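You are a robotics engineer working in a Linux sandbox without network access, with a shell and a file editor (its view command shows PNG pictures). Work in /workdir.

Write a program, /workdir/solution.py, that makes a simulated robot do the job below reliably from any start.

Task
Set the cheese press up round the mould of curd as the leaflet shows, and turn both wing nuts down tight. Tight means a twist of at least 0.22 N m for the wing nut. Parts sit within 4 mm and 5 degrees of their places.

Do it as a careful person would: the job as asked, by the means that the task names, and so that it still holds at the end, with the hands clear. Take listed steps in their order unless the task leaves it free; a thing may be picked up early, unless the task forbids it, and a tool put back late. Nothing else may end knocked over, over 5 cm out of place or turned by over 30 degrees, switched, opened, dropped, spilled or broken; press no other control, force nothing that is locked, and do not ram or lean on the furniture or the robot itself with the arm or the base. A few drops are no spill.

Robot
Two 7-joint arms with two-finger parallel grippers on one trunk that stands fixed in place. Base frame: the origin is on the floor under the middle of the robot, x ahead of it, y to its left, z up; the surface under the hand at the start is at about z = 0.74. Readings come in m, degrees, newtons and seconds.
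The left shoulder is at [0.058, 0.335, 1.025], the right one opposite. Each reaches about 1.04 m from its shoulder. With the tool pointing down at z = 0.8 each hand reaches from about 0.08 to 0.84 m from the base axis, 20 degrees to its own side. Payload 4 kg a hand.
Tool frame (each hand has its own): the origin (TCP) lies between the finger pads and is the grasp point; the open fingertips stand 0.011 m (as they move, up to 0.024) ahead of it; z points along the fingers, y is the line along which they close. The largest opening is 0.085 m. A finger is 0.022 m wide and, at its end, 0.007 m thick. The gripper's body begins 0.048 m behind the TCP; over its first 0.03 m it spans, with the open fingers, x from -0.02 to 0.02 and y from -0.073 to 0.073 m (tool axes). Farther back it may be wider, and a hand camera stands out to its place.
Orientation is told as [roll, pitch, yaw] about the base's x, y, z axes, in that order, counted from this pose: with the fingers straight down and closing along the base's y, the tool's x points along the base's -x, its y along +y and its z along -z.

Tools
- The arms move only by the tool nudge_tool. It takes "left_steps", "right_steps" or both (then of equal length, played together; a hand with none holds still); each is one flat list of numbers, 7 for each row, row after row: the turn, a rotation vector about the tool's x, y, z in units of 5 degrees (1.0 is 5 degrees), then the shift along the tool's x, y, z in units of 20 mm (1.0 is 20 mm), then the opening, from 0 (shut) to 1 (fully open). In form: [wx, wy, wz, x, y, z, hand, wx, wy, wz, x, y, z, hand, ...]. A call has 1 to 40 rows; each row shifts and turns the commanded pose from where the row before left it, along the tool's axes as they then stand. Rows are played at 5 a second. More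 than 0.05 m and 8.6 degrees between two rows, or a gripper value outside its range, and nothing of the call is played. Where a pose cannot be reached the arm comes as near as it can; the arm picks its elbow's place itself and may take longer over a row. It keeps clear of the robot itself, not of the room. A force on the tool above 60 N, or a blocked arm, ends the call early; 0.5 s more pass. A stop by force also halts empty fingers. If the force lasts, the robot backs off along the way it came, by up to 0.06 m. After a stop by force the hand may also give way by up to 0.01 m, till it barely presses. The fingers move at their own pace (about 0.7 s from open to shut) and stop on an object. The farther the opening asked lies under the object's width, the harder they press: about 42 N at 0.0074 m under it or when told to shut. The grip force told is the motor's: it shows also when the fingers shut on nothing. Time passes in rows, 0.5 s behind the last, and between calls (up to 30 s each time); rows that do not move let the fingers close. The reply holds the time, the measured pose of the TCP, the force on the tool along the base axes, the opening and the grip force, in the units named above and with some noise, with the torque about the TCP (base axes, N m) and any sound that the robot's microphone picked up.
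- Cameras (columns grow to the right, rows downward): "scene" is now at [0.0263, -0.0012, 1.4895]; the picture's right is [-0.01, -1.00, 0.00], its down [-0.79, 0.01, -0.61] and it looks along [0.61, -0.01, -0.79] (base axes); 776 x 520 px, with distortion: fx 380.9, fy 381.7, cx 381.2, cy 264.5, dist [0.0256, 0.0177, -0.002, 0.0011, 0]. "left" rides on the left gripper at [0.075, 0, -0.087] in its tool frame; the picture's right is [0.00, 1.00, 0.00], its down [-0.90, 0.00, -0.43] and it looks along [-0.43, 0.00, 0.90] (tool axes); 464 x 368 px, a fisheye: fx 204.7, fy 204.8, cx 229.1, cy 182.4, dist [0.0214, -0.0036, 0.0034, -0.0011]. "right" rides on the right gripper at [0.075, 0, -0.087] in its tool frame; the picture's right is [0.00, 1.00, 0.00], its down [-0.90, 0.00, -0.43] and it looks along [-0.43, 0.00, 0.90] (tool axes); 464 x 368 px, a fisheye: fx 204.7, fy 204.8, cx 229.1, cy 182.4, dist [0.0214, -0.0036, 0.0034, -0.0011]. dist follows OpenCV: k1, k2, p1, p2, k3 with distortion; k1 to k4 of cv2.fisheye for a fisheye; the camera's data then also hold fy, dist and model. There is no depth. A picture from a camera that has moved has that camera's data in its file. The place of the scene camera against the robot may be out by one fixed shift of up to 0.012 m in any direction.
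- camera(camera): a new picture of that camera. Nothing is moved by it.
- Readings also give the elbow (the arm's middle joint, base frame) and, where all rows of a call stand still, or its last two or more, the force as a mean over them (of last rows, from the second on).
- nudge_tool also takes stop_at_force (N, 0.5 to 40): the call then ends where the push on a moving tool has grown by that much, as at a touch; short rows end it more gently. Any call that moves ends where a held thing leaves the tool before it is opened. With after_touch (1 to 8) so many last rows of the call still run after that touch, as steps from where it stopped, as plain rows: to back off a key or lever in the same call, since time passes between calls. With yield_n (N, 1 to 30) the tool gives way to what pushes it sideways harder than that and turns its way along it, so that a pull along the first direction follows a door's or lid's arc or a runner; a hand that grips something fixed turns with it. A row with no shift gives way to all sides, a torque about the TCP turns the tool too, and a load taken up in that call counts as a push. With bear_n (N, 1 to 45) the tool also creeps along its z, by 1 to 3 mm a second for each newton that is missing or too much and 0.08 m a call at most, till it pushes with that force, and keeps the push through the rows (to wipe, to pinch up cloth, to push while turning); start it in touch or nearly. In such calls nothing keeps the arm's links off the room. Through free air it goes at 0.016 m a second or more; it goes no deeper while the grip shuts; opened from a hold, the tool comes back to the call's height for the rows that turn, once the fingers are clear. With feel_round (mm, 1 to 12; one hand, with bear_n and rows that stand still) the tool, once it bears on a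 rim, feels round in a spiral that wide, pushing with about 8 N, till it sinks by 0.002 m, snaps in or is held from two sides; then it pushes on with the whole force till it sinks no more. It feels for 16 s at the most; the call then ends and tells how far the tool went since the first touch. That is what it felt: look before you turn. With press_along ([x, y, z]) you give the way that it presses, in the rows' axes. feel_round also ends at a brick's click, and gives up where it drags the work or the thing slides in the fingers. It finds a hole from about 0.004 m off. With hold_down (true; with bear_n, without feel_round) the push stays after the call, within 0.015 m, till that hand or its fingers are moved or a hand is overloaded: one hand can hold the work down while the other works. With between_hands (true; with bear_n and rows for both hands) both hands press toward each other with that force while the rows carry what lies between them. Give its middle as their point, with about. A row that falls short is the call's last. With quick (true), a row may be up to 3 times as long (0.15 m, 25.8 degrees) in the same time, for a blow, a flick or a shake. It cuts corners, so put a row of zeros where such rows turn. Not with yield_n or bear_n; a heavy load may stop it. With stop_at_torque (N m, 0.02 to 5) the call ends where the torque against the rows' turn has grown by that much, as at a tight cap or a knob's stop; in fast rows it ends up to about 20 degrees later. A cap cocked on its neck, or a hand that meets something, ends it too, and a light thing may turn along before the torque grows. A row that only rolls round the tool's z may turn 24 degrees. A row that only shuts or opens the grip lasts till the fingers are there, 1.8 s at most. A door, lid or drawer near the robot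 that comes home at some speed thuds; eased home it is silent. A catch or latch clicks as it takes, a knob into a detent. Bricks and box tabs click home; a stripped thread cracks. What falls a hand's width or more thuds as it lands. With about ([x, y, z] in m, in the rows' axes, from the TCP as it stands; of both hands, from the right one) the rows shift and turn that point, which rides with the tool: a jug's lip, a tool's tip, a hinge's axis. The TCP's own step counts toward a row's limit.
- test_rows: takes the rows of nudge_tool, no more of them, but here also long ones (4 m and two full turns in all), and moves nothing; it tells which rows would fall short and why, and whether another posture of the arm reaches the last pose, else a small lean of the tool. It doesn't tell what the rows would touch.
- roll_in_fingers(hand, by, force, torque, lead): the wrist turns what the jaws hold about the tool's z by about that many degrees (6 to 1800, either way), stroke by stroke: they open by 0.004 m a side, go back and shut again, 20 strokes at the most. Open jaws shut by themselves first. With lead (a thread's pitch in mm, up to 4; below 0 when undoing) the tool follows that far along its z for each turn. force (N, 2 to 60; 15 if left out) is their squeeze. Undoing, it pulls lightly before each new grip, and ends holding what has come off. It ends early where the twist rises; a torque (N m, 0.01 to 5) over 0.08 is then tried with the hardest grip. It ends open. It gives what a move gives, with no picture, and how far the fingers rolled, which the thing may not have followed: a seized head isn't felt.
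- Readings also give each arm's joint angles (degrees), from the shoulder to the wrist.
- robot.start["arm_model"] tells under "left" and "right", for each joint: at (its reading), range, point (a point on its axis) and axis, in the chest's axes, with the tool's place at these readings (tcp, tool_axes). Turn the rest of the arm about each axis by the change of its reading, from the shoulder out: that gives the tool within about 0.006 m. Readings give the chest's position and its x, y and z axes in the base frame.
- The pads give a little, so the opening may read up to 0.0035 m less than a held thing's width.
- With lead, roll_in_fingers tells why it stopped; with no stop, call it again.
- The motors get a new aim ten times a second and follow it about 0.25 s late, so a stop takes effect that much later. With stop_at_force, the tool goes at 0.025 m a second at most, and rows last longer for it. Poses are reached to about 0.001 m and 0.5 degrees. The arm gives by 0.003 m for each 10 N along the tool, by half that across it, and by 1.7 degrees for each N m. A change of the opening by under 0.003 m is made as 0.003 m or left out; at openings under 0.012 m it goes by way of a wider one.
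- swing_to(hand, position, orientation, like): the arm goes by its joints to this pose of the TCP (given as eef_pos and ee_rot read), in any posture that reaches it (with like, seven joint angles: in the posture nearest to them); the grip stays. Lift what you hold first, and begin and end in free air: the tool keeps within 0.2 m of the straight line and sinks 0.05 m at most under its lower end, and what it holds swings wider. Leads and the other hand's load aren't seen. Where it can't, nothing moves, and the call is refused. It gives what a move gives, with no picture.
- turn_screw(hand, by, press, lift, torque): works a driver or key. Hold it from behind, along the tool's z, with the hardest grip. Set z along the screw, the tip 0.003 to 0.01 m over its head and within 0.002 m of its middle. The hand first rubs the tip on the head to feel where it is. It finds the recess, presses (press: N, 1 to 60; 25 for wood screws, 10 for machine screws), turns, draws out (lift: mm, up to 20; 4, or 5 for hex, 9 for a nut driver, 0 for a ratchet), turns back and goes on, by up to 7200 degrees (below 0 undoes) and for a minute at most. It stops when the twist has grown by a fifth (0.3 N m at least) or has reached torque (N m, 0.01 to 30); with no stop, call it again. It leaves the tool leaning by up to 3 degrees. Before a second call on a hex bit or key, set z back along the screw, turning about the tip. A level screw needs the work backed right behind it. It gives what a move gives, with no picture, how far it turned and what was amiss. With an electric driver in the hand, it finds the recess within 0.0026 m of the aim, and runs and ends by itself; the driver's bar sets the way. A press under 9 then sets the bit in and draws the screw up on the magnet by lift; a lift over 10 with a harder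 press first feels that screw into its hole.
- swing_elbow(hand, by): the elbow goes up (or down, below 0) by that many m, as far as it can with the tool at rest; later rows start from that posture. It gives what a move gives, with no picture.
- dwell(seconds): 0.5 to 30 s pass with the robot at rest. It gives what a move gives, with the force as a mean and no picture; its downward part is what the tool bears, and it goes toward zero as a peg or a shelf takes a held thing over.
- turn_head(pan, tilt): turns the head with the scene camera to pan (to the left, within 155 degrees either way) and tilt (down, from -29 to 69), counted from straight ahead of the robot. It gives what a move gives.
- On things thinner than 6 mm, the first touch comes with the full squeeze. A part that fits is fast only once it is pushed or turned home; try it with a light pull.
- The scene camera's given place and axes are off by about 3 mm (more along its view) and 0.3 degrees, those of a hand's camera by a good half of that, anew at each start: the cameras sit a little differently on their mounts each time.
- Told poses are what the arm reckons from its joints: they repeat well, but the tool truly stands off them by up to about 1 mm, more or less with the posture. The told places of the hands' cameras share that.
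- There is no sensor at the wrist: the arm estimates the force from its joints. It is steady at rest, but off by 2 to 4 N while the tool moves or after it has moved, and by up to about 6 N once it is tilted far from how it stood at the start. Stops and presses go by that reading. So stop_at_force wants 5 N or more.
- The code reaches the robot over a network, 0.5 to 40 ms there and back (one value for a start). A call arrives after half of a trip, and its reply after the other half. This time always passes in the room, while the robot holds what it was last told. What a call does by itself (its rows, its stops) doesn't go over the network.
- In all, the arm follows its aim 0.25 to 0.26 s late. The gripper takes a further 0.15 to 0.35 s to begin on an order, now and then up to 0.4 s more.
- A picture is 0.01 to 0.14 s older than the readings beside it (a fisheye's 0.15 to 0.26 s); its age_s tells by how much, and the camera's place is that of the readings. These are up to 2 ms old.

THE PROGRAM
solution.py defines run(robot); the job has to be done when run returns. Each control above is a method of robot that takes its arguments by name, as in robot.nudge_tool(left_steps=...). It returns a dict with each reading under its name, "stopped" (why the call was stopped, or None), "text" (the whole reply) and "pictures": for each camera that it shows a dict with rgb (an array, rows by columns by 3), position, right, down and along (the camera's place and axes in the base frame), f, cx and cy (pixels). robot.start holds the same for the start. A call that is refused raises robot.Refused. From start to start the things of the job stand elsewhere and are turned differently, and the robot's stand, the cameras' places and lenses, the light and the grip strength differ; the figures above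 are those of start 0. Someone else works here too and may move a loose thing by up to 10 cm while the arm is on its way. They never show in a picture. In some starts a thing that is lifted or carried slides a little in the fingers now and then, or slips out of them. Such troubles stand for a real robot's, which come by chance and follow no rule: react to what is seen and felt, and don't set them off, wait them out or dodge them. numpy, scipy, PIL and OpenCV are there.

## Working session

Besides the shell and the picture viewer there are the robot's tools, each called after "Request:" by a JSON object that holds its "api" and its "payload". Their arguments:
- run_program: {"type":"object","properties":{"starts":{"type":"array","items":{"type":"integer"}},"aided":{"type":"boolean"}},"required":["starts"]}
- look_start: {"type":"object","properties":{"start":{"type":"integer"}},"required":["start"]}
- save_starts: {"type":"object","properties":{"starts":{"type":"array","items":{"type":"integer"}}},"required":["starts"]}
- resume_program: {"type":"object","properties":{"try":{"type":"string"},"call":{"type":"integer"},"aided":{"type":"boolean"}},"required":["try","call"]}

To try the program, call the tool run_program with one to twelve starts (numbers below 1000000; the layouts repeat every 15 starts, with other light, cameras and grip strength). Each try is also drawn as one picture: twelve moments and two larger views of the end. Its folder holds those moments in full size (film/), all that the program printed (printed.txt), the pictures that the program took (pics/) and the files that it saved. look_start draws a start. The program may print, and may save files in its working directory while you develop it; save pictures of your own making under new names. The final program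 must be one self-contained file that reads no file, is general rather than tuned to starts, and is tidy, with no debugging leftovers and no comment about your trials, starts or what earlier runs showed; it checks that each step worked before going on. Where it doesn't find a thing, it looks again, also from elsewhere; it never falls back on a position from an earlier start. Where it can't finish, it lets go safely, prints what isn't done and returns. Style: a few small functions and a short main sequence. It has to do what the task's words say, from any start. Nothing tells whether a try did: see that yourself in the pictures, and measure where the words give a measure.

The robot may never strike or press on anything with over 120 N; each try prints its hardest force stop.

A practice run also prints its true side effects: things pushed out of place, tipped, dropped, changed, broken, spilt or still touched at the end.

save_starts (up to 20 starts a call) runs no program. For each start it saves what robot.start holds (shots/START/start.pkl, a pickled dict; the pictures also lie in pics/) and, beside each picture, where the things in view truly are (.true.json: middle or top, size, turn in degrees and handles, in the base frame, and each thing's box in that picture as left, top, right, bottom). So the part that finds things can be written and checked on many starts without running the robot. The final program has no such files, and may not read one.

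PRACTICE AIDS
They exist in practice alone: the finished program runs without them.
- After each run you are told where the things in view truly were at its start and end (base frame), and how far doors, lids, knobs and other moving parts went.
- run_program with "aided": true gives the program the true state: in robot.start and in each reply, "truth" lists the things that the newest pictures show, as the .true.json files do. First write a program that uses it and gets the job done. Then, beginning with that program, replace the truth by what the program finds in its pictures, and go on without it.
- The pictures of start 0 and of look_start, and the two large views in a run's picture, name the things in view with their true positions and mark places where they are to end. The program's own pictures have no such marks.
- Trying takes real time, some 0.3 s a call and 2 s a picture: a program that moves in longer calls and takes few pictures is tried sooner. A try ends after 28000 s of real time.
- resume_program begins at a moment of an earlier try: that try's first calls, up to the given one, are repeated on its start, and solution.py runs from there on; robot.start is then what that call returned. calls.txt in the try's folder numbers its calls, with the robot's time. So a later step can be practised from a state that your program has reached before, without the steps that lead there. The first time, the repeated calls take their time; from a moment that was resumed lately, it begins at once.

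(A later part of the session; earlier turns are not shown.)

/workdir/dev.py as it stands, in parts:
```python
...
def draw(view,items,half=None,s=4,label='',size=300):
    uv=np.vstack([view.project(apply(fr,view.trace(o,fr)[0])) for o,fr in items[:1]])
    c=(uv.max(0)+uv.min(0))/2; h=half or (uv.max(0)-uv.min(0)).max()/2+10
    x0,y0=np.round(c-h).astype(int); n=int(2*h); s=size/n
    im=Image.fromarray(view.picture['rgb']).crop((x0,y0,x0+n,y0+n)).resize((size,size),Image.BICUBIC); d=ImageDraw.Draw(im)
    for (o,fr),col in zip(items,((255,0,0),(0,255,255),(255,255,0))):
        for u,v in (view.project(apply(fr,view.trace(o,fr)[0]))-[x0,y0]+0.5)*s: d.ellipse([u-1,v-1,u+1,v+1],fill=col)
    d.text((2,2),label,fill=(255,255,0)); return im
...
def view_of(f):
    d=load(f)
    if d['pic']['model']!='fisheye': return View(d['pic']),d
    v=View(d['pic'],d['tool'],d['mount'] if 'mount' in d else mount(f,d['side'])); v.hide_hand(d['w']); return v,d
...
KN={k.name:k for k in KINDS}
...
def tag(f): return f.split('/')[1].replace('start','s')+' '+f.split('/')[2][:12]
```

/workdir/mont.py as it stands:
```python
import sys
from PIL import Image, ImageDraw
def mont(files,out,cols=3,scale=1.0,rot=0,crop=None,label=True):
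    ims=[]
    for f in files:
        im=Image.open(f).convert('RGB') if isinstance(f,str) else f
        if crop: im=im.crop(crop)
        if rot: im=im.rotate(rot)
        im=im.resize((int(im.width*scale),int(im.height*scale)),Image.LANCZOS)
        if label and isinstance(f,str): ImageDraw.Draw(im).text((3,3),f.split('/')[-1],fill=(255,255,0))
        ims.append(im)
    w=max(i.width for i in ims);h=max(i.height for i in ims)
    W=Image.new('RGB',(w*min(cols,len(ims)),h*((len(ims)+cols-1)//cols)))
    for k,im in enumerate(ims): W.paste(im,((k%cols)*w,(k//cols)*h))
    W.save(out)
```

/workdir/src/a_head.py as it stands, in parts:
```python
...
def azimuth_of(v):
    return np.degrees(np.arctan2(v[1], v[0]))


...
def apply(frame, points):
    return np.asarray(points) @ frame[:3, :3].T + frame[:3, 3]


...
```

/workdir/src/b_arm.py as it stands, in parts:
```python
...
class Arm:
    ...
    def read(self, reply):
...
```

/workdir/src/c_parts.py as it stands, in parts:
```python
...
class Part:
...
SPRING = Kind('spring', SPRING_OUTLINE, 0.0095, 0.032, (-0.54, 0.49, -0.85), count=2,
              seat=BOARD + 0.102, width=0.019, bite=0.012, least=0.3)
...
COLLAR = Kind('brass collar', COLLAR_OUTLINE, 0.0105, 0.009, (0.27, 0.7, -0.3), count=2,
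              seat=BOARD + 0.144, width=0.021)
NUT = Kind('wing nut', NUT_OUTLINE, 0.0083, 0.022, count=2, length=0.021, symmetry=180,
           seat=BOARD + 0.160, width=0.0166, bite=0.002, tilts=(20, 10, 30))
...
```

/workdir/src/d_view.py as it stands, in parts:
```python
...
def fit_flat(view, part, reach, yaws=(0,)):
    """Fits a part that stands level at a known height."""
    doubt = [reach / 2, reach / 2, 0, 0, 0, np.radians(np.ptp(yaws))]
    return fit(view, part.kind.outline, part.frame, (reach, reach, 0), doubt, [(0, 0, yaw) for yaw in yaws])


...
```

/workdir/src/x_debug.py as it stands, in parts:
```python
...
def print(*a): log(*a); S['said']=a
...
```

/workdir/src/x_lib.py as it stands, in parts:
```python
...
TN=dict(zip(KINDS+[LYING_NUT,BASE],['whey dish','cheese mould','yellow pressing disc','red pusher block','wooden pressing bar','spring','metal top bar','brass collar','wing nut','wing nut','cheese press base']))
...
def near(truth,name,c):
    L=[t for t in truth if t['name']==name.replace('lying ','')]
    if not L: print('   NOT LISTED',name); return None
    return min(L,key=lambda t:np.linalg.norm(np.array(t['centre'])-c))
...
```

View /workdir/pics/a.png

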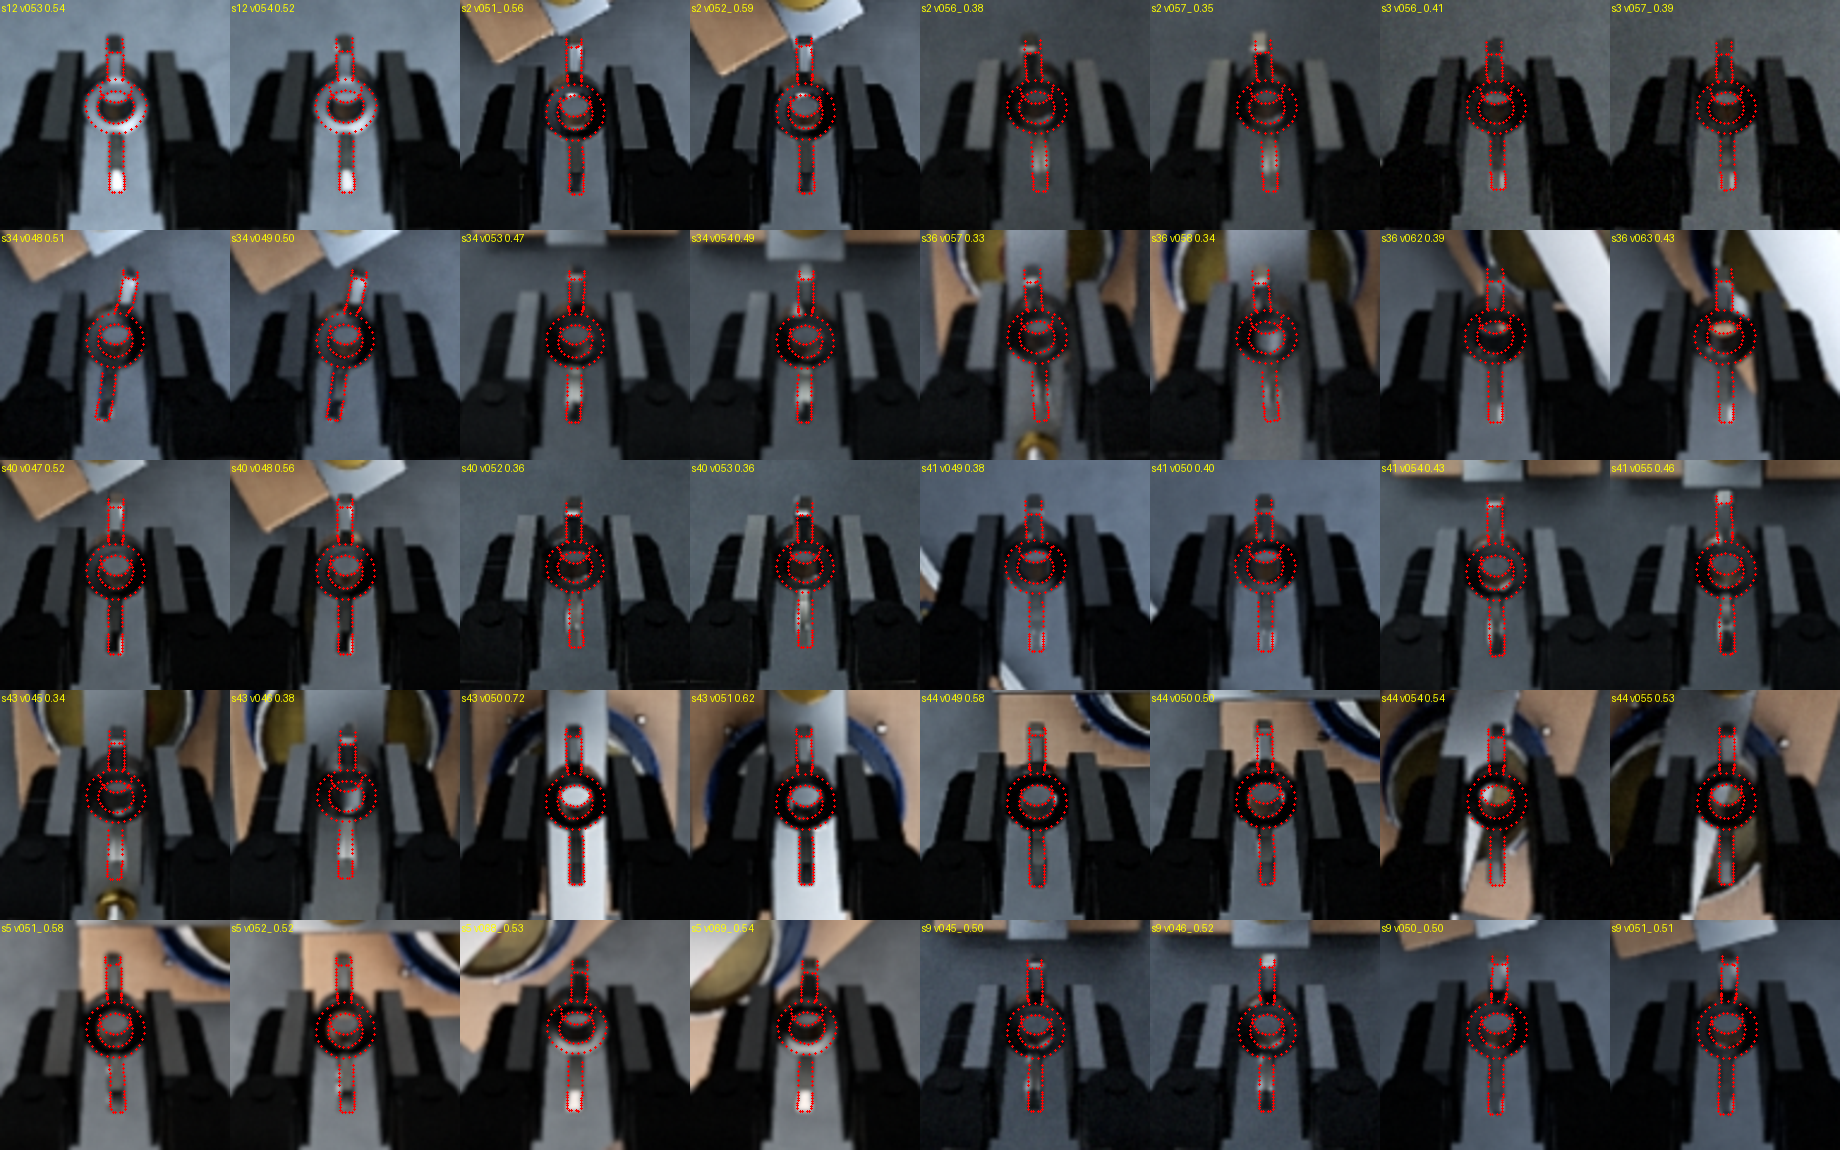

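```bash
cd /workdir; for d in runs/020*; do echo "== $d"; grep -h "Trying\|SOUND" $d/log.txt | cut -c1-90 | sed 's/^[0-9]* //' | sort | uniq -c; awk '/ plan /{p=$3" "$4} /lower work_in/{n[p]=n[p]" "$5} /feel/{n[p]=n[p]" f"} END{for(k in n) if (n[k]~/f/ || n[k]~/[3-9]\./) print "      ",k,substr(n[k],1,150)}' $d/log.txt; awk '/twist/{printf "%s ",$3} /turned/{printf "[%s %s] ",$3,$4} END{print ""}' $d/log.txt; done
```

```text
== runs/020_start12
     15 Trying again: the fingers missed the wing nut.
       metal bar  30.8 f 6.8 f -1.2

== runs/020_start2
      1 Trying again: the right arm was stopped in row 4 (right hand): the held thing left the
       wing nut  0.0 4.3 f -0.3
       wooden bar  84.1 f 3.0 f 1.9
[True 1784] [True 1761] -0.01 0.01 0.00 0.01 0.00 0.01 0.00 0.01 
== runs/020_start3
      1 Trying again: the fingers missed the spring.
     16 Trying again: the fingers missed the wing nut.
      1 Trying again: the left arm was stopped in row 6 (left hand): the held thing left the t
       metal bar  9.1 f 0.7

== runs/020_start34
[True 1777] [True 1765] 0.97 [False 683] 0.04 0.05 0.06 0.05 0.13 0.07 0.09 0.08 0.09 0.13 0.14 -0.01 0.27 0.62 [False 407] 0.63 [False -2] 
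== runs/020_start36
      1 Trying again: the fingers missed the whey dish.
      1 Trying again: the left arm was stopped in row 6 (left hand): the held thing left the t
      1 Trying again: the right arm was stopped in row 5 (right hand): the held thing left the
      1 Trying again: the right arm was stopped on its way.
       metal bar  6.7 f -1.2
       wooden bar  80.3 f -0.1
[True 1644] [True 1793] 0.54 [False 715] 0.09 0.00 0.09 0.11 0.14 0.00 0.00 0.00 0.54 [False 517] 0.25 0.60 [False 4] 
== runs/020_start38
     14 Trying again: the fingers missed the wing nut.
       metal bar  7.5 f -0.5
       wooden bar  9.3 f -0.8

== runs/020_start40
      1 Trying again: something is in the way beside the cheese mould.
       metal bar  6.4 f -1.0
[True 1777] [True 1758] 0.00 0.00 0.02 0.02 0.02 0.03 0.05 0.02 0.04 0.02 0.06 0.00 0.06 0.06 0.07 0.08 0.06 0.05 0.19 0.52 [False 693] 0.06 0.11 -0.01 0.02 0.94 [False 384] 0.82 [False 0] 
== runs/020_start41
      1 Trying again: the right arm was stopped on its way.
       wooden bar  80.7 f 0.3
[True 1777] [True 1641] 0.09 0.08 0.05 0.09 0.06 0.08 0.02 0.65 [False 806] 0.04 0.04 0.06 0.08 0.03 0.09 0.14 0.00 0.49 [False 385] 0.54 [False -2] 
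== runs/020_start43
       wing nut  -0.4 4.4 f -2.4
[True 1638] [True 1770] 0.10 0.13 0.66 [False 798] 0.01 0.04 0.01 0.05 0.07 0.59 [False 527] 0.43 [False -2] 
== runs/020_start44
       wing nut  4.6 f 1.3 0.0
[True 1718] [True 1778] 0.90 [False 709] 0.06 0.05 0.10 0.08 0.08 0.09 0.09 0.00 0.01 0.01 0.00 0.00 0.08 0.09 0.13 0.37 [False 487] 0.72 [False -1] 
== runs/020_start5
      1 Trying again: something is in the way beside the cheese mould.
      7 Trying again: the fingers missed the wing nut.
       wing nut  4.6 f -1.2 -0.4
       metal bar  31.8 f -0.5
       wooden bar  56.4 f -0.7
[True 1717] [True 1631] 0.97 [False 856] 0.26 0.54 [False 447] -0.03 0.59 [False -1] 
== runs/020_start9
[True 1628] [True 1779] 0.01 0.01 -0.01 0.00 0.00 0.02 0.00 0.02 0.05 0.42 [False 761] 0.06 0.10 -0.02 -0.01 0.10 0.01 0.08 0.11 0.14 0.09 0.11 0.11 0.47 [False 532] 0.54 [False -1] 
```

```bash
cd /workdir; cat > w6.py <<'E'
exec(open('dev.py').read())
import sys
ims=[]
for f in sum([sorted(glob.glob(g)) for g in sys.argv[1].split(',')],[]):
    v,d=view_of(f); kind=KN[d['kind']]
    fr,m=fit_flat(v,Part(kind,d['goal']),0.008,np.arange(-12,12.1,3) if kind.length else [0]); c=apply(fr,[0,0,kind.height/2]); t=near(d['truth'],TN[kind],c)
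    print(tag(f),f'm {m:.2f}',np.round((fr-d['goal'])[:2,3]*1000,1),t and (np.round((c-t['centre'])*1000,1),t['tilt'],round((azimuth_of(fr[:,0])-t['yaw']+90)%180-90)))
    ims.append(draw(v,[(kind.outline,fr)],half=45,label=f'{tag(f)[4:12]} {m:.2f}',size=230))
mont(ims[:40],'pics/a.png',8)
E
python3 w6.py 'runs/020*/*nut_inspect*'
```

```text
020_s12 v055_nut_ins m 0.54 [-0.2 -0.1] (array([-0.2, -0.7,  0. ]), 0, 1)
020_s2 v053_nut_ins m 0.61 [ 0.2 -0. ] (array([ 0. , -0.6,  0. ]), 0, 1)
020_s2 v058_nut_ins m 0.45 [ 0.5 -2.7] (array([-1.1,  0.5, -1. ]), 22, -9)
020_s3 v058_nut_ins m 0.64 [-0.1 -0.6] (array([0.3, 0.5, 0. ]), 0, 1)
020_s34 v050_nut_ins m 0.50 [-0.2 -0.1] (array([-0.1, -0. , -0. ]), 0, 20)
020_s34 v055_nut_ins m 0.52 [-0.1  0.1] (array([-0.3,  0. , -0. ]), 0, 0)
020_s36 v059_nut_ins m 0.54 [ 0.2 -0.8] (array([0.2, 0.6, 0. ]), 0, 1)
020_s36 v064_nut_ins m 0.56 [0.3 0.1] (array([ 0.9, -0.4, -0. ]), 0, 0)
020_s40 v049_nut_ins m 0.61 [-0.4 -0.1] (array([-0.3, -0.3,  0. ]), 0, 1)
020_s40 v054_nut_ins m 0.57 [-0.2  0. ] (array([-0.2,  0.8,  0. ]), 0, 1)
020_s41 v051_nut_ins m 0.63 [ 0.  -0.2] (array([0.9, 0.1, 0. ]), 0, 0)
020_s41 v056_nut_ins m 0.59 [0.5 0.6] (array([-0.3, -0.2,  0. ]), 0, 0)
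020_s43 v047_nut_ins m 0.62 [ 0.1 -0.4] (array([ 0.4, -0.6, -0. ]), 0, 1)
020_s43 v052_nut_ins m 0.58 [ 0.8 -0.3] (array([-0.2, -1. ,  0. ]), 0, 2)
020_s44 v051_nut_ins m 0.49 [-0.1 -1. ] (array([ 0.3, -0.4,  0. ]), 0, -7)
020_s44 v056_nut_ins m 0.52 [-0.1  0.1] (array([-0.4,  0.4, -0. ]), 0, 3)
020_s5 v053_nut_ins m 0.43 [-0.3 -1.1] (array([-0.5, -0.7,  0. ]), 0, 1)
020_s5 v070_nut_ins m 0.35 [-1.1 -1.5] (array([-0.5, -1.6,  0. ]), 0, -1)
020_s9 v047_nut_ins m 0.62 [0.6 0.4] (array([ 0.6, -1. ,  0. ]), 0, 2)
020_s9 v052_nut_ins m 0.63 [ 0.  -0.3] (array([-0.2, -0.5,  0. ]), 0, -1)
```

View /workdir/pics/a.png

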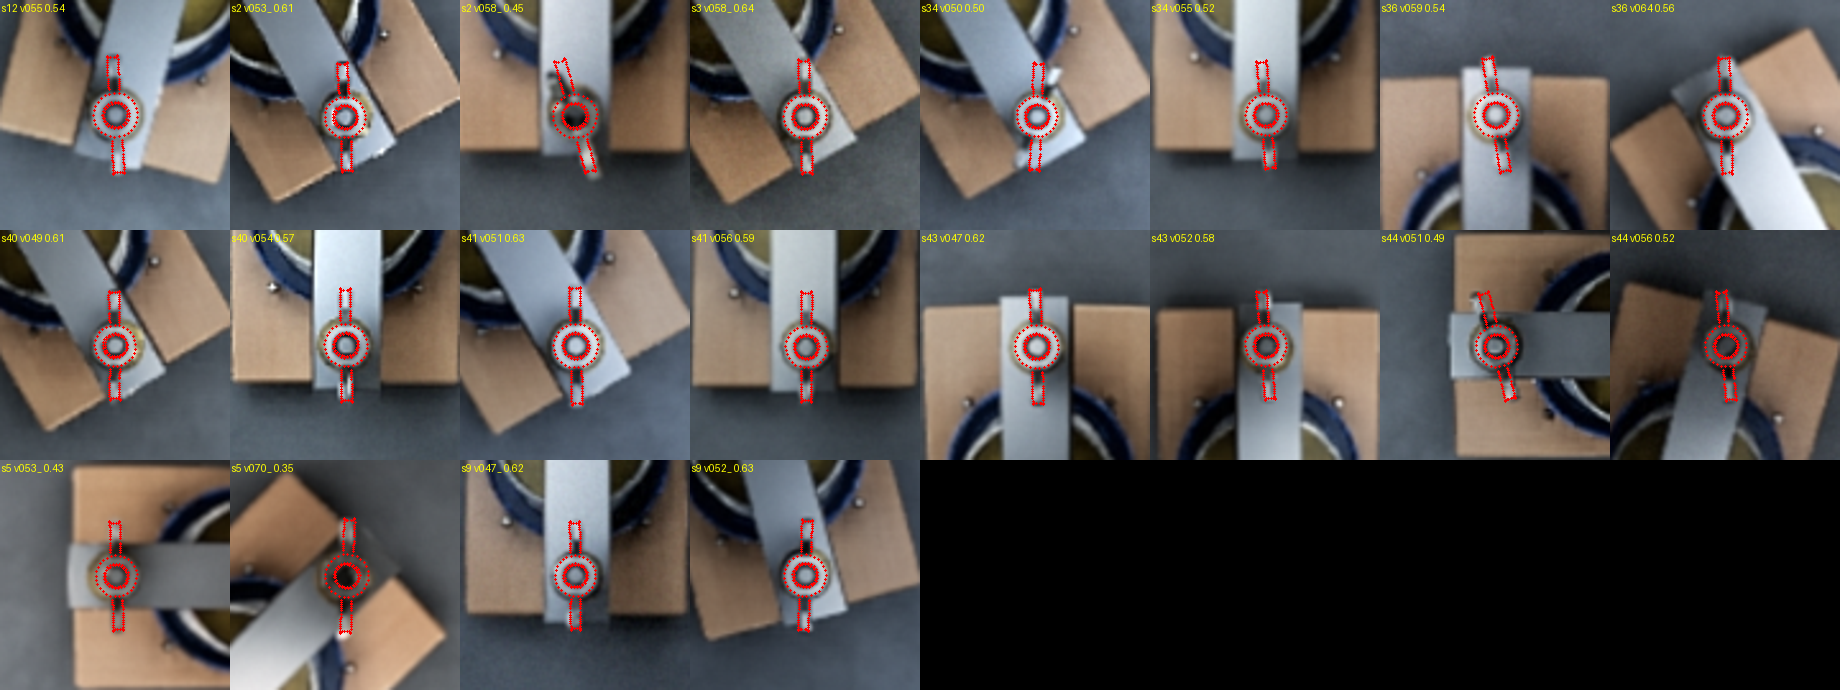

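```bash
cd /workdir; cat > w7.py <<'E'
exec(open('dev.py').read())
from collections import defaultdict
P=defaultdict(list); A=defaultdict(list); O=defaultdict(list)
for run in sorted(glob.glob('runs/020*')):
    fs=sorted(glob.glob(run+'/v*_inspect.pkl')); prev=None
    for f in fs:
        v,d=view_of(f); kind=KN[d['kind']]
        yaws=np.arange(-30,30.1,5) if kind is NUT else np.arange(-6,6.1,1.5) if kind.length else [0]
        fr,m=fit_flat(v,Part(kind,d['goal']),0.008,yaws); P[kind.name].append(m); O[kind.name].append(np.linalg.norm((fr-d['goal'])[:2,3])*1000)
        # the same place in the picture taken last before the part was set there, where that looked from above
        for g in fs[:fs.index(f)][::-1]:
            w,e=view_of(g)
            if np.linalg.norm((w.centre-d['goal'][:3,3])[:2])<(0.1 if kind in (SPRING,COLLAR) else 0.03) and e['kind']!=d['kind']:
                A[kind.name].append(fit_flat(w,Part(kind,d['goal']),0.008,yaws)[1]); break
for k in P: print(f'{k:14} present',np.round(np.percentile(P[k],[0,10,50]),2),'absent',A[k] and np.round(np.percentile(A[k],[50,90,100]),2),'off',np.round(np.percentile(O[k],[50,90,100]),1))
E
python3 w7.py; grep -rl "thud" runs/*/printed.txt | head -3
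```

```text
whey dish      present [0.66 0.67 0.7 ] absent [] off [0.8 1.2 1.7]
cheese mould   present [0.8  0.82 0.85] absent [0.56 0.57 0.58] off [0.8 2.1 2.7]
pressing disc  present [0.5  0.54 0.58] absent [0.42 0.43 0.44] off [1.8 3.5 4.2]
pusher block   present [0.49 0.5  0.52] absent [0.25 0.27 0.28] off [1.  1.4 1.7]
wooden bar     present [0.44 0.5  0.53] absent [0.14 0.15 0.15] off [1.1 1.8 2.5]
spring         present [0.44 0.47 0.56] absent [0.27 0.31 0.33] off [1.7 2.5 3.6]
metal bar      present [0.56 0.61 0.64] absent [0.4  0.43 0.45] off [1.4 1.9 2.3]
brass collar   present [0.6  0.61 0.67] absent [0.28 0.33 0.35] off [1.1 1.6 2.1]
wing nut       present [0.35 0.46 0.57] absent [0.36 0.39 0.43] off [0.4 1.2 2.7]
```

```bash
cd /workdir && ls && ls src && cat build.sh && wc -l src/*
```

```text
build.sh
cam.py
dev.py
g2.py
geo.py
lay.py
lib0.py
lib1.py
lib2.py
mont.py
o1.txt
o2.txt
pics
runs
shots
solution.py
src
src_017
start0
t1.py
t10.py
t11.py
t2.py
t3.py
t4.py
t5.py
t6.py
t7.py
t8.py
t9.py
tints.pkl
tplan.py
u1.py
u10.py
u2.py
u3.py
u4.py
u5.py
u6.py
u7.py
u8.py
u9.py
vw.py
w1.py
w2.py
w3.py
w4.py
w5.py
w6.py
w7.py
a_head.py
b_arm.py
c0_outline.py
c_parts.py
d_view.py
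e_find.py
f_bench.py
g_work.py
h_nuts.py
x_aided.py
x_debug.py
x_feel.py
x_lib.py
x_nut.py
x_survey.py
x_test.py
#!/bin/bash
cd /workdir/src
cat a_head.py b_arm.py c0_outline.py c_parts.py d_view.py e_find.py f_bench.py g_work.py h_nuts.py > ../solution.py
for f in "$@"; do cat $f.py >> ../solution.py; done
python3 -c "exec(open('../solution.py').read())" && wc -l ../solution.py
   80 src/a_head.py
  202 src/b_arm.py
   68 src/c0_outline.py
  177 src/c_parts.py
  177 src/d_view.py
  110 src/e_find.py
  134 src/f_bench.py
  166 src/g_work.py
  119 src/h_nuts.py
  102 src/x_aided.py
   75 src/x_debug.py
   14 src/x_feel.py
   26 src/x_lib.py
   34 src/x_nut.py
    6 src/x_survey.py
   17 src/x_test.py
 1507 total
```

```bash
cd /workdir && cat src/a_head* src/b_arm* src/c_parts*
```

```text
"""Sets the cheese press up round the mould and turns both wing nuts down tight."""
from contextlib import suppress
from copy import copy
from dataclasses import dataclass, replace
from functools import cached_property
from itertools import product

import cv2
import numpy as np
from scipy import ndimage
from scipy.optimize import least_squares
from scipy.spatial.transform import Rotation

TABLE = 0.74
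BOARD = TABLE + 0.030
ROD_TIP = TABLE + 0.196
ROD_SPAN = 0.088
TRAVEL = TABLE + 0.29
SIDE_ROOM = 0.62
UP = np.array([0.0, 0.0, 1.0])


class Trouble(Exception):
    """A step did not work, and may be tried again."""


class Lost(Exception):
    """The job cannot be finished."""


# ---------------------------------------------------------------- geometry

def unit(v):
    return v / np.linalg.norm(v, axis=-1, keepdims=True)


def wrap(degrees):
    return (degrees + 180) % 360 - 180


def level(azimuth):
    a = np.radians(azimuth)
    return np.stack([np.cos(a), np.sin(a), 0 * a], -1)


def azimuth_of(v):
    return np.degrees(np.arctan2(v[1], v[0]))


def pose(position=(0, 0, 0), yaw=0.0, pitch=0.0):
    cy, sy, cp, sp = (f(np.radians(a)) for a in (yaw, pitch) for f in (np.cos, np.sin))
    return np.array([[cy * cp, -sy, cy * sp, position[0]],
                     [sy * cp, cy, sy * sp, position[1]],
                     [-sp, 0, cp, position[2]],
                     [0, 0, 0, 1]])


def tool_pose(position, heading, tilt):
    """The fingers point down and lean by tilt towards heading; they close level, across it."""
    return pose(position, heading + 180, tilt + 180)


def shifted(frame, by):
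    return pose(by) @ frame


def moved(frame, change):
    """A frame shifted and turned by six numbers, in its own axes."""
    step = pose(change[:3])
    step[:3, :3] = Rotation.from_rotvec(change[3:]).as_matrix()
    return frame @ step


def apply(frame, points):
    return np.asarray(points) @ frame[:3, :3].T + frame[:3, 3]


def fingertip(opening):
    """How far the fingertips stand ahead of the TCP."""
    return np.sqrt(0.0575 ** 2 - (opening / 2 - 0.0055) ** 2) - 0.033


# ---------------------------------------------------------------- arms

UPPER_ARM, FOREARM, HAND = 0.4208, 0.3144, 0.3095
DOWN = np.diag([-1.0, 1.0, -1.0])
OPEN = 0.085
SWIVELS = np.radians(np.arange(-60, 61, 10))


def euler_zyz(m):
    return np.degrees([np.arctan2(m[:, 1, 2], m[:, 0, 2]), np.arccos(np.clip(m[:, 2, 2], -1, 1)),
                       np.arctan2(m[:, 2, 1], -m[:, 2, 0])]).T


def beyond(value, limit, scale):
    return (np.maximum(value - limit, 0) / scale) ** 2


class Arm:
    """One arm: its kinematics, its last readings and the pose that it was last told."""

    def __init__(self, robot, name):
        self.robot, self.name = robot, name
        self.side = 1 if name == 'left' else -1
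        self.shoulder = np.array([0.058, 0.335 * self.side, 1.025])
        self.read(robot.start)
        self.aim, self.opening, self.parked = self.pose, OPEN, False
        self.mount_error = mount_error_of(robot.start['pictures'][name], self.pose)

    def read(self, reply):
        self.reply = reply
        self.pose = pose(reply[self.name + '_eef_pos'])
        self.pose[:3, :3] = Rotation.from_euler('xyz', reply[self.name + '_ee_rot'], degrees=True).as_matrix() @ DOWN
        self.joints = np.array(reply[self.name + '_joint angles'])
        self.width = reply[self.name + '_grip_width']
        self.force = np.array(reply[self.name + '_force'])
        self.moment = np.array(reply[self.name + '_moment'])
        if reply['stopped'] or 'out of reach' in reply['text']:
            self.aim = self.pose
        return reply['stopped']

    def wrist(self, tool):
        return tool[:3, 3] - HAND * tool[:3, 2] - self.shoulder

    def postures(self, tool):
        """Joint angles and elbow places, one for each swivel of the elbow."""
        wrist = self.wrist(tool)
        reach = np.clip(np.linalg.norm(wrist), 0.2, UPPER_ARM + FOREARM - 0.001)
        out = unit(wrist)
        up = unit(UP - out * out[2])
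        along = (reach ** 2 + UPPER_ARM ** 2 - FOREARM ** 2) / (2 * reach)
        elbow = along * out + np.sqrt(UPPER_ARM ** 2 - along ** 2) * (
            np.outer(np.cos(SWIVELS), up) + np.outer(np.sin(SWIVELS), self.side * np.cross(up, out)))
        upper, fore = unit(elbow), unit(reach * out - elbow)
        hinge = unit(np.cross(upper, fore))
        first, second = (np.stack([np.cross(hinge, link), hinge, link], -1) for link in (upper, fore))
        bend = np.degrees(np.arccos(np.sum(upper * fore, -1)))
        hand = second.transpose(0, 2, 1) @ tool[:3, :3] @ np.diag([-1, -1, 1])
        signs = [-self.side, 1, self.side, 1, self.side, 1, self.side]
        return np.column_stack([euler_zyz(first), bend, euler_zyz(hand)]) * signs, elbow + self.shoulder

    def best_posture(self, tool):
        """The easiest posture for a tool pose, and how awkward it is (0 is easy)."""
        j, elbow = self.postures(tool)
        cost = ((SWIVELS / 0.52) ** 2 + beyond(35, j[:, 5], 10) + beyond(j[:, 5], 100, 5)
                + beyond(abs(j[:, 6]), 110, 15) + beyond(abs(j[:, 4]), 100, 15) + beyond(15, j[:, 1], 8)
                + beyond(j[:, 3], 125, 5) + beyond(abs(j[:, 0]), 80, 20)
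                + beyond(elbow[:, 1] * self.side, 0.42, 0.03) + beyond(-tool[1, 3] * self.side, 0.15, 0.03)
                + beyond(np.linalg.norm(self.wrist(tool)), 0.70, 0.008))
        return j[cost.argmin()], cost.min()

    def forward(self, j):
        s = self.side
        upper = Rotation.from_euler('ZYZ', [-s * j[0], j[1], s * j[2]], degrees=True)
        fore = upper * Rotation.from_euler('y', j[3], degrees=True)
        hand = fore * Rotation.from_euler('ZYZ', [s * j[4], j[5], s * j[6] + 180], degrees=True)
        links = UPPER_ARM * upper.apply(UP) + FOREARM * fore.apply(UP) + HAND * hand.apply(UP)
        return self.shoulder + links, hand.as_matrix()

    def lifted(self, tool):
        """The tool at travel height, set upright and drawn in as far as the wrist and the arm's reach need."""
        tool = shifted(tool, UP * max(0.0, TRAVEL - tool[2, 3]))
        while abs(tool[2, 0]) > 0.1 and self.best_posture(tool)[0][5] > 108:
            tool = tool @ pose(pitch=-3 * np.sign(tool[2, 0]))
        while np.linalg.norm(self.wrist(tool)) > 0.71:
            tool = shifted(tool, -0.005 * level(azimuth_of(self.wrist(tool))))
        return tool

    def coordinates(self, tool):
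        """Position, heading and tilt, the heading counted on from the line of the arm."""
        line = azimuth_of(tool[:3, 3] - self.shoulder)
        heading = line + wrap(azimuth_of(tool[:3, 1]) + 90 - line)
        return np.r_[tool[:3, 3], heading, np.degrees(np.arctan2(tool[:3, 2] @ level(heading), -tool[2, 2]))]

    def route(self, start, end, depth=3):
        """Splits a joint move between two (coordinates, joints) until it stays near the straight line."""
        middle, joints = (start[0] + end[0]) / 2, (start[1] + end[1]) / 2
        tool = self.lifted(tool_pose(middle[:3], *middle[3:]))
        position, axes = self.forward(joints)
        off = position - tool[:3, 3]
        if not depth or (np.linalg.norm(off) < 0.06 and off[2] > -0.015 and axes[2] @ tool[2, :3] > 0.994):
            return [end]
        j = self.postures(tool)[0]
        j = np.vstack([j, wrap(j * [1, -1, 1, 1, 1, 1, 1] + [180, 0, 180, 0, 0, 0, 0])])
        j = np.vstack([j, wrap(j * [1, 1, 1, 1, 1, -1, 1] + [0, 0, 0, 0, 180, 0, 180])])
        cost = np.sum((j - joints) ** 2, 1) + 1e5 * ((abs(j[:, 5]) > 115) | (abs(j).max(1) > 173))
        half = np.r_[tool[:3, 3], middle[3:]], j[cost.argmin()]
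        return self.route(start, half, depth - 1) + self.route(half, end, depth - 1)

    def swing(self, tool, joints):
        turn = Rotation.from_matrix(tool[:3, :3] @ DOWN).as_euler('xyz', degrees=True)
        try:
            reply = self.robot.swing_to(hand=self.name, position=tool[:3, 3].tolist(), orientation=turn.tolist(),
                                        like=joints.tolist())
        except self.robot.Refused:
            return self.move(tool)
        self.aim = tool
        if self.read(reply):
            raise Trouble(f'the {self.name} arm was stopped on its way')

    def rise(self):
        """Goes straight up to travel height."""
        if self.aim[2, 3] < ROD_TIP + 0.03:
            self.move(shifted(self.aim, UP * 0.04), step=0.015)
        if self.aim[2, 3] < TRAVEL - 0.02:
            self.move(self.lifted(self.aim))

    def travel(self, tool):
        """Goes up, over at travel height, and down to a pose."""
        self.parked = False
        self.rise()
        over = self.lifted(tool)
        start = self.coordinates(self.aim), self.joints
        for place, joints in self.route(start, (self.coordinates(over), self.best_posture(over)[0])):
            self.swing(tool_pose(place[:3], *place[3:]), joints)
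        self.move(tool, step=0.025)

    def park(self):
        if not self.parked:
            self.travel(tool_pose([0.36, 0.42 * self.side, TRAVEL], 15 * self.side, 0))
            self.parked = True

    def play(self, rows, **stops):
        steps = {self.name + '_steps': [float(v) for row in rows for v in [*row, self.opening / OPEN]]}
        return self.read(self.robot.nudge_tool(**steps, **stops))

    def move(self, tool, step=0.04, **stops):
        """Goes straight to a pose. Tells whether it was stopped, which is trouble unless a stop was asked for."""
        axes, shift = self.aim[:3, :3], tool[:3, 3] - self.aim[:3, 3]
        spin = Rotation.from_matrix(axes.T @ tool[:3, :3]).as_rotvec(degrees=True)
        count = int(np.clip(np.ceil(max(np.linalg.norm(shift) / step, np.linalg.norm(spin) / 8)), 1, 40))
        turned = Rotation.from_rotvec(np.outer(np.arange(count) / count, spin), degrees=True)
        self.aim = tool
        stopped = self.play([np.r_[spin / 5, s / 0.02] / count for s in turned.inv().apply(axes.T @ shift)], **stops)
        if stopped and not stops:
            raise Trouble(f'the {self.name} arm was {stopped}')
        return stopped

    def roll(self, degrees, step, **stops):
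        """Turns about the tool's z; tells whether it was stopped."""
        count = int(np.clip(np.ceil(abs(degrees) / step), 1, 40))
        self.aim = self.aim @ pose(yaw=degrees)
        return self.play([[0, 0, degrees / count / 5, 0, 0, 0]] * count, **stops)

    def settle(self, tool):
        """Goes to a pose and takes out what the joints leave over."""
        self.move(tool, step=0.015)
        for _ in range(3):
            shift = tool[:3, 3] - self.pose[:3, 3]
            turn = Rotation.from_matrix(self.pose[:3, :3].T @ tool[:3, :3]).as_rotvec()
            if np.linalg.norm(shift[:2]) < 0.0003 and np.linalg.norm(turn) < 0.004:
                break
            self.move(shifted(moved(self.aim, np.r_[0, 0, 0, 0.8 * turn]), 0.8 * shift))

    def lower(self, height):
        """Goes gently down to a height or to a touch, which it feels for twice. Gives how far short it ends."""
        end, touch = shifted(self.aim, UP * (height - self.pose[2, 3])), np.inf
        while self.move(end, step=0.002, stop_at_force=6) and self.pose[2, 3] < touch - 0.002:
            touch = self.pose[2, 3]
        return self.pose[2, 3] - height

    def feel_round(self):
        """Bears down lightly and feels round in a small spiral, until what is held sinks."""
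        self.play(np.zeros((2, 6)), bear_n=9, feel_round=3, press_along=(-self.pose[2, :3]).tolist())
        self.aim = self.pose

    def grip(self, opening):
        self.opening = opening
        self.play([np.zeros(6)])

    def has(self, kind):
        return self.opening == 0 and max(0.001, kind.width - 0.004) < self.width < kind.width + 0.004

    def rest(self):
        self.read(self.robot.dwell(seconds=0.6))

    def look(self):
        self.rest()
        view = View(self.robot.camera(camera=self.name)['pictures'][self.name], self.pose, self.mount_error)
        view.hide_hand(self.width)
        return view


# ---------------------------------------------------------------- parts and plans

@dataclass(eq=False)
class Kind:
    """A sort of part. Its frame lies in the middle of its foot, x along its length."""
    name: str
    outline: np.ndarray
    radius: float
    height: float
    tint: tuple = None          # log red/green, log green/blue and log brightness, against the table; None is steel
    count: int = 1
    length: float = 0.0         # half the length of a part that is not round
    symmetry: int = 15          # a turn by so many degrees changes nothing
    seat: float = 0.0           # the height of its foot in the finished press
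    entry: float = ROD_TIP      # the height at which its foot would strike something if it came down amiss
    width: float = 0.0          # what the fingers close on
    bite: float = 0.0012        # the height of the fingertips over its foot
    gap: float = 0.020          # how much wider the fingers open
    grips: tuple = ((0, 0),)
    tilts: tuple = (25, 12, 37, 48)
    least: float = 0.38         # the least score of a true sighting
    stood: np.ndarray = None    # for a part on its side: its frame when it has been stood up on the origin


@dataclass(eq=False)
class Part:
    kind: Kind
    frame: np.ndarray
    score: float = 1.0

    @property
    def place(self):
        return self.frame[:3, 3]


def on_side(kind):
    """A round part that has fallen over."""
    half, radius = kind.height / 2, kind.radius
    return Kind(kind.name, rectangle(half, radius, radius, 0.0015), max(half, radius), 2 * radius, symmetry=180,
                width=kind.width, bite=0.0015, tilts=(-30, -38, 0, 25, 40),
                stood=pose([0, 0, max(half, 0.011)], 0, -90) @ pose([0, 0, -radius]))


BASE = Kind('press base', BOARD_OUTLINE, 0.080, 0.030, (0.26, 0.30, 0.45), length=0.115, symmetry=180, least=0.33)
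ROD = Kind('rod', ring(0.0032, ROD_TIP - TABLE), 0.005, ROD_TIP - TABLE)
DISH = Kind('whey dish', DISH_OUTLINE, 0.064, 0.020, (-0.51, -0.48, -0.1),
            seat=BOARD, entry=BOARD + 0.012, width=0.003, bite=0.009, gap=0.013,
            grips=((0, 0.0622), (0, -0.0622)), tilts=(15, 28, 40))
MOULD = Kind('cheese mould', cup(0.0482, 0.0455, 0.060), 0.048, 0.060, (0.07, 0.18, 0.6),
             seat=BOARD + 0.004, entry=BOARD + 0.020, width=0.003, bite=0.042, gap=0.016,
             grips=((0, 0.0467), (0, -0.0467)), tilts=(15, 28, 40))
DISC = Kind('pressing disc', drum(0.0442, 0.008, ring(0.0093, 0.031)), 0.044, 0.031, (0.17, 0.68, 0.5),
            seat=BOARD + 0.038, entry=BOARD + 0.064, width=0.020, bite=0.013)
BLOCK = Kind('pusher block', drum(0.0205, 0.036), 0.021, 0.036, (0.97, 0.24, -0.5),
             seat=BOARD + 0.048, entry=BOARD + 0.069, width=0.041, bite=0.012)
WOOD_BAR = Kind('wooden bar', bar(0.0336, 0.018), 0.017, 0.018, (0.32, 0.19, -0.25), length=0.108, symmetry=180,
                seat=BOARD + 0.084, width=0.034, bite=0.003, tilts=(20, 10))
SPRING = Kind('spring', SPRING_OUTLINE, 0.0095, 0.032, (-0.54, 0.49, -0.85), count=2,
              seat=BOARD + 0.102, width=0.019, bite=0.012, least=0.3)
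METAL_BAR = Kind('metal bar', bar(0.0273, 0.010), 0.014, 0.010, length=0.108, symmetry=180,
                 seat=BOARD + 0.134, width=0.028, tilts=(20, 10, 30))
COLLAR = Kind('brass collar', COLLAR_OUTLINE, 0.0105, 0.009, (0.27, 0.7, -0.3), count=2,
              seat=BOARD + 0.144, width=0.021)
NUT = Kind('wing nut', NUT_OUTLINE, 0.0083, 0.022, count=2, length=0.021, symmetry=180,
           seat=BOARD + 0.160, width=0.0166, bite=0.002, tilts=(20, 10, 30))
ORDER = [DISH, MOULD, DISC, BLOCK, WOOD_BAR, SPRING, METAL_BAR, COLLAR, NUT]
LYING = {SPRING: replace(on_side(SPRING), outline=LYING_SPRING_OUTLINE), COLLAR: on_side(COLLAR),
         NUT: replace(on_side(NUT), outline=LYING_NUT_OUTLINE, radius=0.021, symmetry=360, width=0.042,
                      grips=((0.004, 0),))}

CAMERA = [0.075, 0, -0.087]
FINGER = np.array([[0.006, 0.004, -0.005, 0.005], [-0.006, 0.004, -0.005, 0.005],
                   [0.0, 0.009, -0.025, 0.012], [0.0, 0.018, -0.050, 0.015]])
BODY = np.array([[0, 0.05, -0.068, 0.022], [0, -0.05, -0.068, 0.022], [0, 0, -0.07, 0.024], [0, 0, -0.11, 0.042],
                 [0, 0, -0.16, 0.047], [0, 0, -0.21, 0.047], [0, 0, -0.26, 0.047], [0, 0, -0.31, 0.05],
                 [0.075, 0, -0.10, 0.026], [0.05, 0.025, -0.165, 0.03], [0.05, -0.025, -0.165, 0.03]])


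def hold_at(point, heading, tilt, width):
    """The tool over a point, with the fingers' lowest corner at the point's height."""
    tool, lean = tool_pose([0, 0, 0], heading, tilt), np.sin(np.radians(tilt))
    end = apply(tool, [-0.014 * lean, 0, fingertip(width)])
    return shifted(tool, point + UP * (0.011 - 0.014 * abs(lean)) * abs(lean) - end)


def holds(kind):
    """The ways to hold a part, as tool poses in its frame; the favoured ones come first."""
    leans = [(0, tilt) for tilt in kind.tilts]
    if kind.stood is not None:
        leans = [(180, 60), (180, 52)] + leans + [(180, tilt) for tilt in (0, 25, 40)]
    return [(hold_at(np.array([*grip, kind.bite]), heading, tilt, kind.width), 0.4 * rank + 20 * abs(grip[0]))
            for rank, (heading, tilt) in enumerate(leans) for grip in kind.grips]


def spins(frame, step):
    return [frame @ pose(yaw=yaw) for yaw in range(0, 360, step)]


def posts(part):
    """A part as upright cylinders: rows of x, y, radius, top."""
    kind = part.kind
    end = max(kind.length - kind.radius, 0)
    return [[*apply(part.frame, [x, 0, 0])[:2], kind.radius, part.place[2] + kind.height]
            for x in np.linspace(-end, end, 1 + 2 * int(end / 0.012))]


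def bulk(part):
    """Points whose hull holds a part."""
    points = part.kind.outline[:, 0]
    return apply(part.frame, np.vstack([points, points * [1, 1, 0]]))


def lookout(kind, goal, hold):
    """The tool's pose for the last look at a part's place; for a rod, with the camera over its tip."""
    ahead, aside = apply(hold, CAMERA)[0], (0, 0)
    if kind.length > 0.05:
        aside = ROD_SPAN - ahead, np.copysign(kind.radius + 0.011, -goal[0, 1])
    elif kind.entry == ROD_TIP:
        aside = -max(ahead, kind.radius + 0.018, kind.length + 0.014), 0
    return goal @ pose([*aside, kind.entry + 0.012 - kind.seat]) @ hold


def hover(tool):
    """From where the hand's camera sees what the tool is about to take."""
    return shifted(tool @ pose([0, 0, -0.04]), UP * 0.04)


def crowding(tool, opening, obstacles):
    """How near the hand comes to the obstacles and the table (0 is well clear)."""
    finger = FINGER + [0, opening / 2, fingertip(opening), 0]
    balls = np.vstack([BODY, finger, finger * [1, -1, 1, 1]])
    centres = apply(tool, balls[:, :3])
    aside = np.linalg.norm(centres[:, None, :2] - obstacles[:, :2], axis=-1) - obstacles[:, 2]
    clear = np.hypot(np.maximum(aside, 0), np.maximum(centres[:, 2:] - obstacles[:, 3], 0)).min(1)
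    clear[:len(BODY)] = np.minimum(clear, centres[:, 2] - TABLE)[:len(BODY)]
    return beyond(0.014, clear - balls[:, 3], 0.004).sum()


def overlook(arms, place, obstacles):
    """The arm and its tool's pose for a look straight down on a place."""
    choices = [(arm, hover(tool_pose(place + UP * 0.02, heading, 25))) for arm in arms for heading in range(0, 360, 30)]
    return min(choices, key=lambda c: crowding(c[1], OPEN, obstacles) + c[0].best_posture(c[1])[1])


@dataclass
class Plan:
    """How a part is moved: the hold is the tool's pose in the part's frame."""
    cost: float
    kind: Kind
    arm: Arm
    hold: np.ndarray
    source: np.ndarray
    goal: np.ndarray


def plan_move(arms, part, goals, obstacles):
    """Chooses the arm, the hold and the turn of the part at both ends."""
    kind = part.kind

    def easiest(arm, hold, frames, opening):
        def cost(frame):
            others = obstacles[(np.linalg.norm(obstacles[:, :2] - frame[:2, 3], axis=1) > 0.006)
                               & (obstacles[:, 3] > frame[2, 3] + 0.002)]
            before = lookout(kind, frame, hold) if frame[2, 3] > BOARD - 0.001 else shifted(frame @ hold, UP * 0.03)
            return max(crowding(tool, opening, others) + arm.best_posture(tool)[1] for tool in (frame @ hold, before))
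        return min(((cost(frame), frame) for frame in frames), key=lambda c: c[0])

    plans = []
    for arm in arms:
        for hold, liking in holds(kind):
            take, source = easiest(arm, hold, spins(part.frame, kind.symmetry), kind.width + kind.gap)
            if take < min([300] + [plan.cost for plan in plans]):
                put, goal = easiest(arm, hold, goals, kind.width + 0.008)
                plans.append(Plan(liking + take + put, kind, arm, hold, source, goal))
    return min(plans, key=lambda plan: plan.cost, default=None)
```

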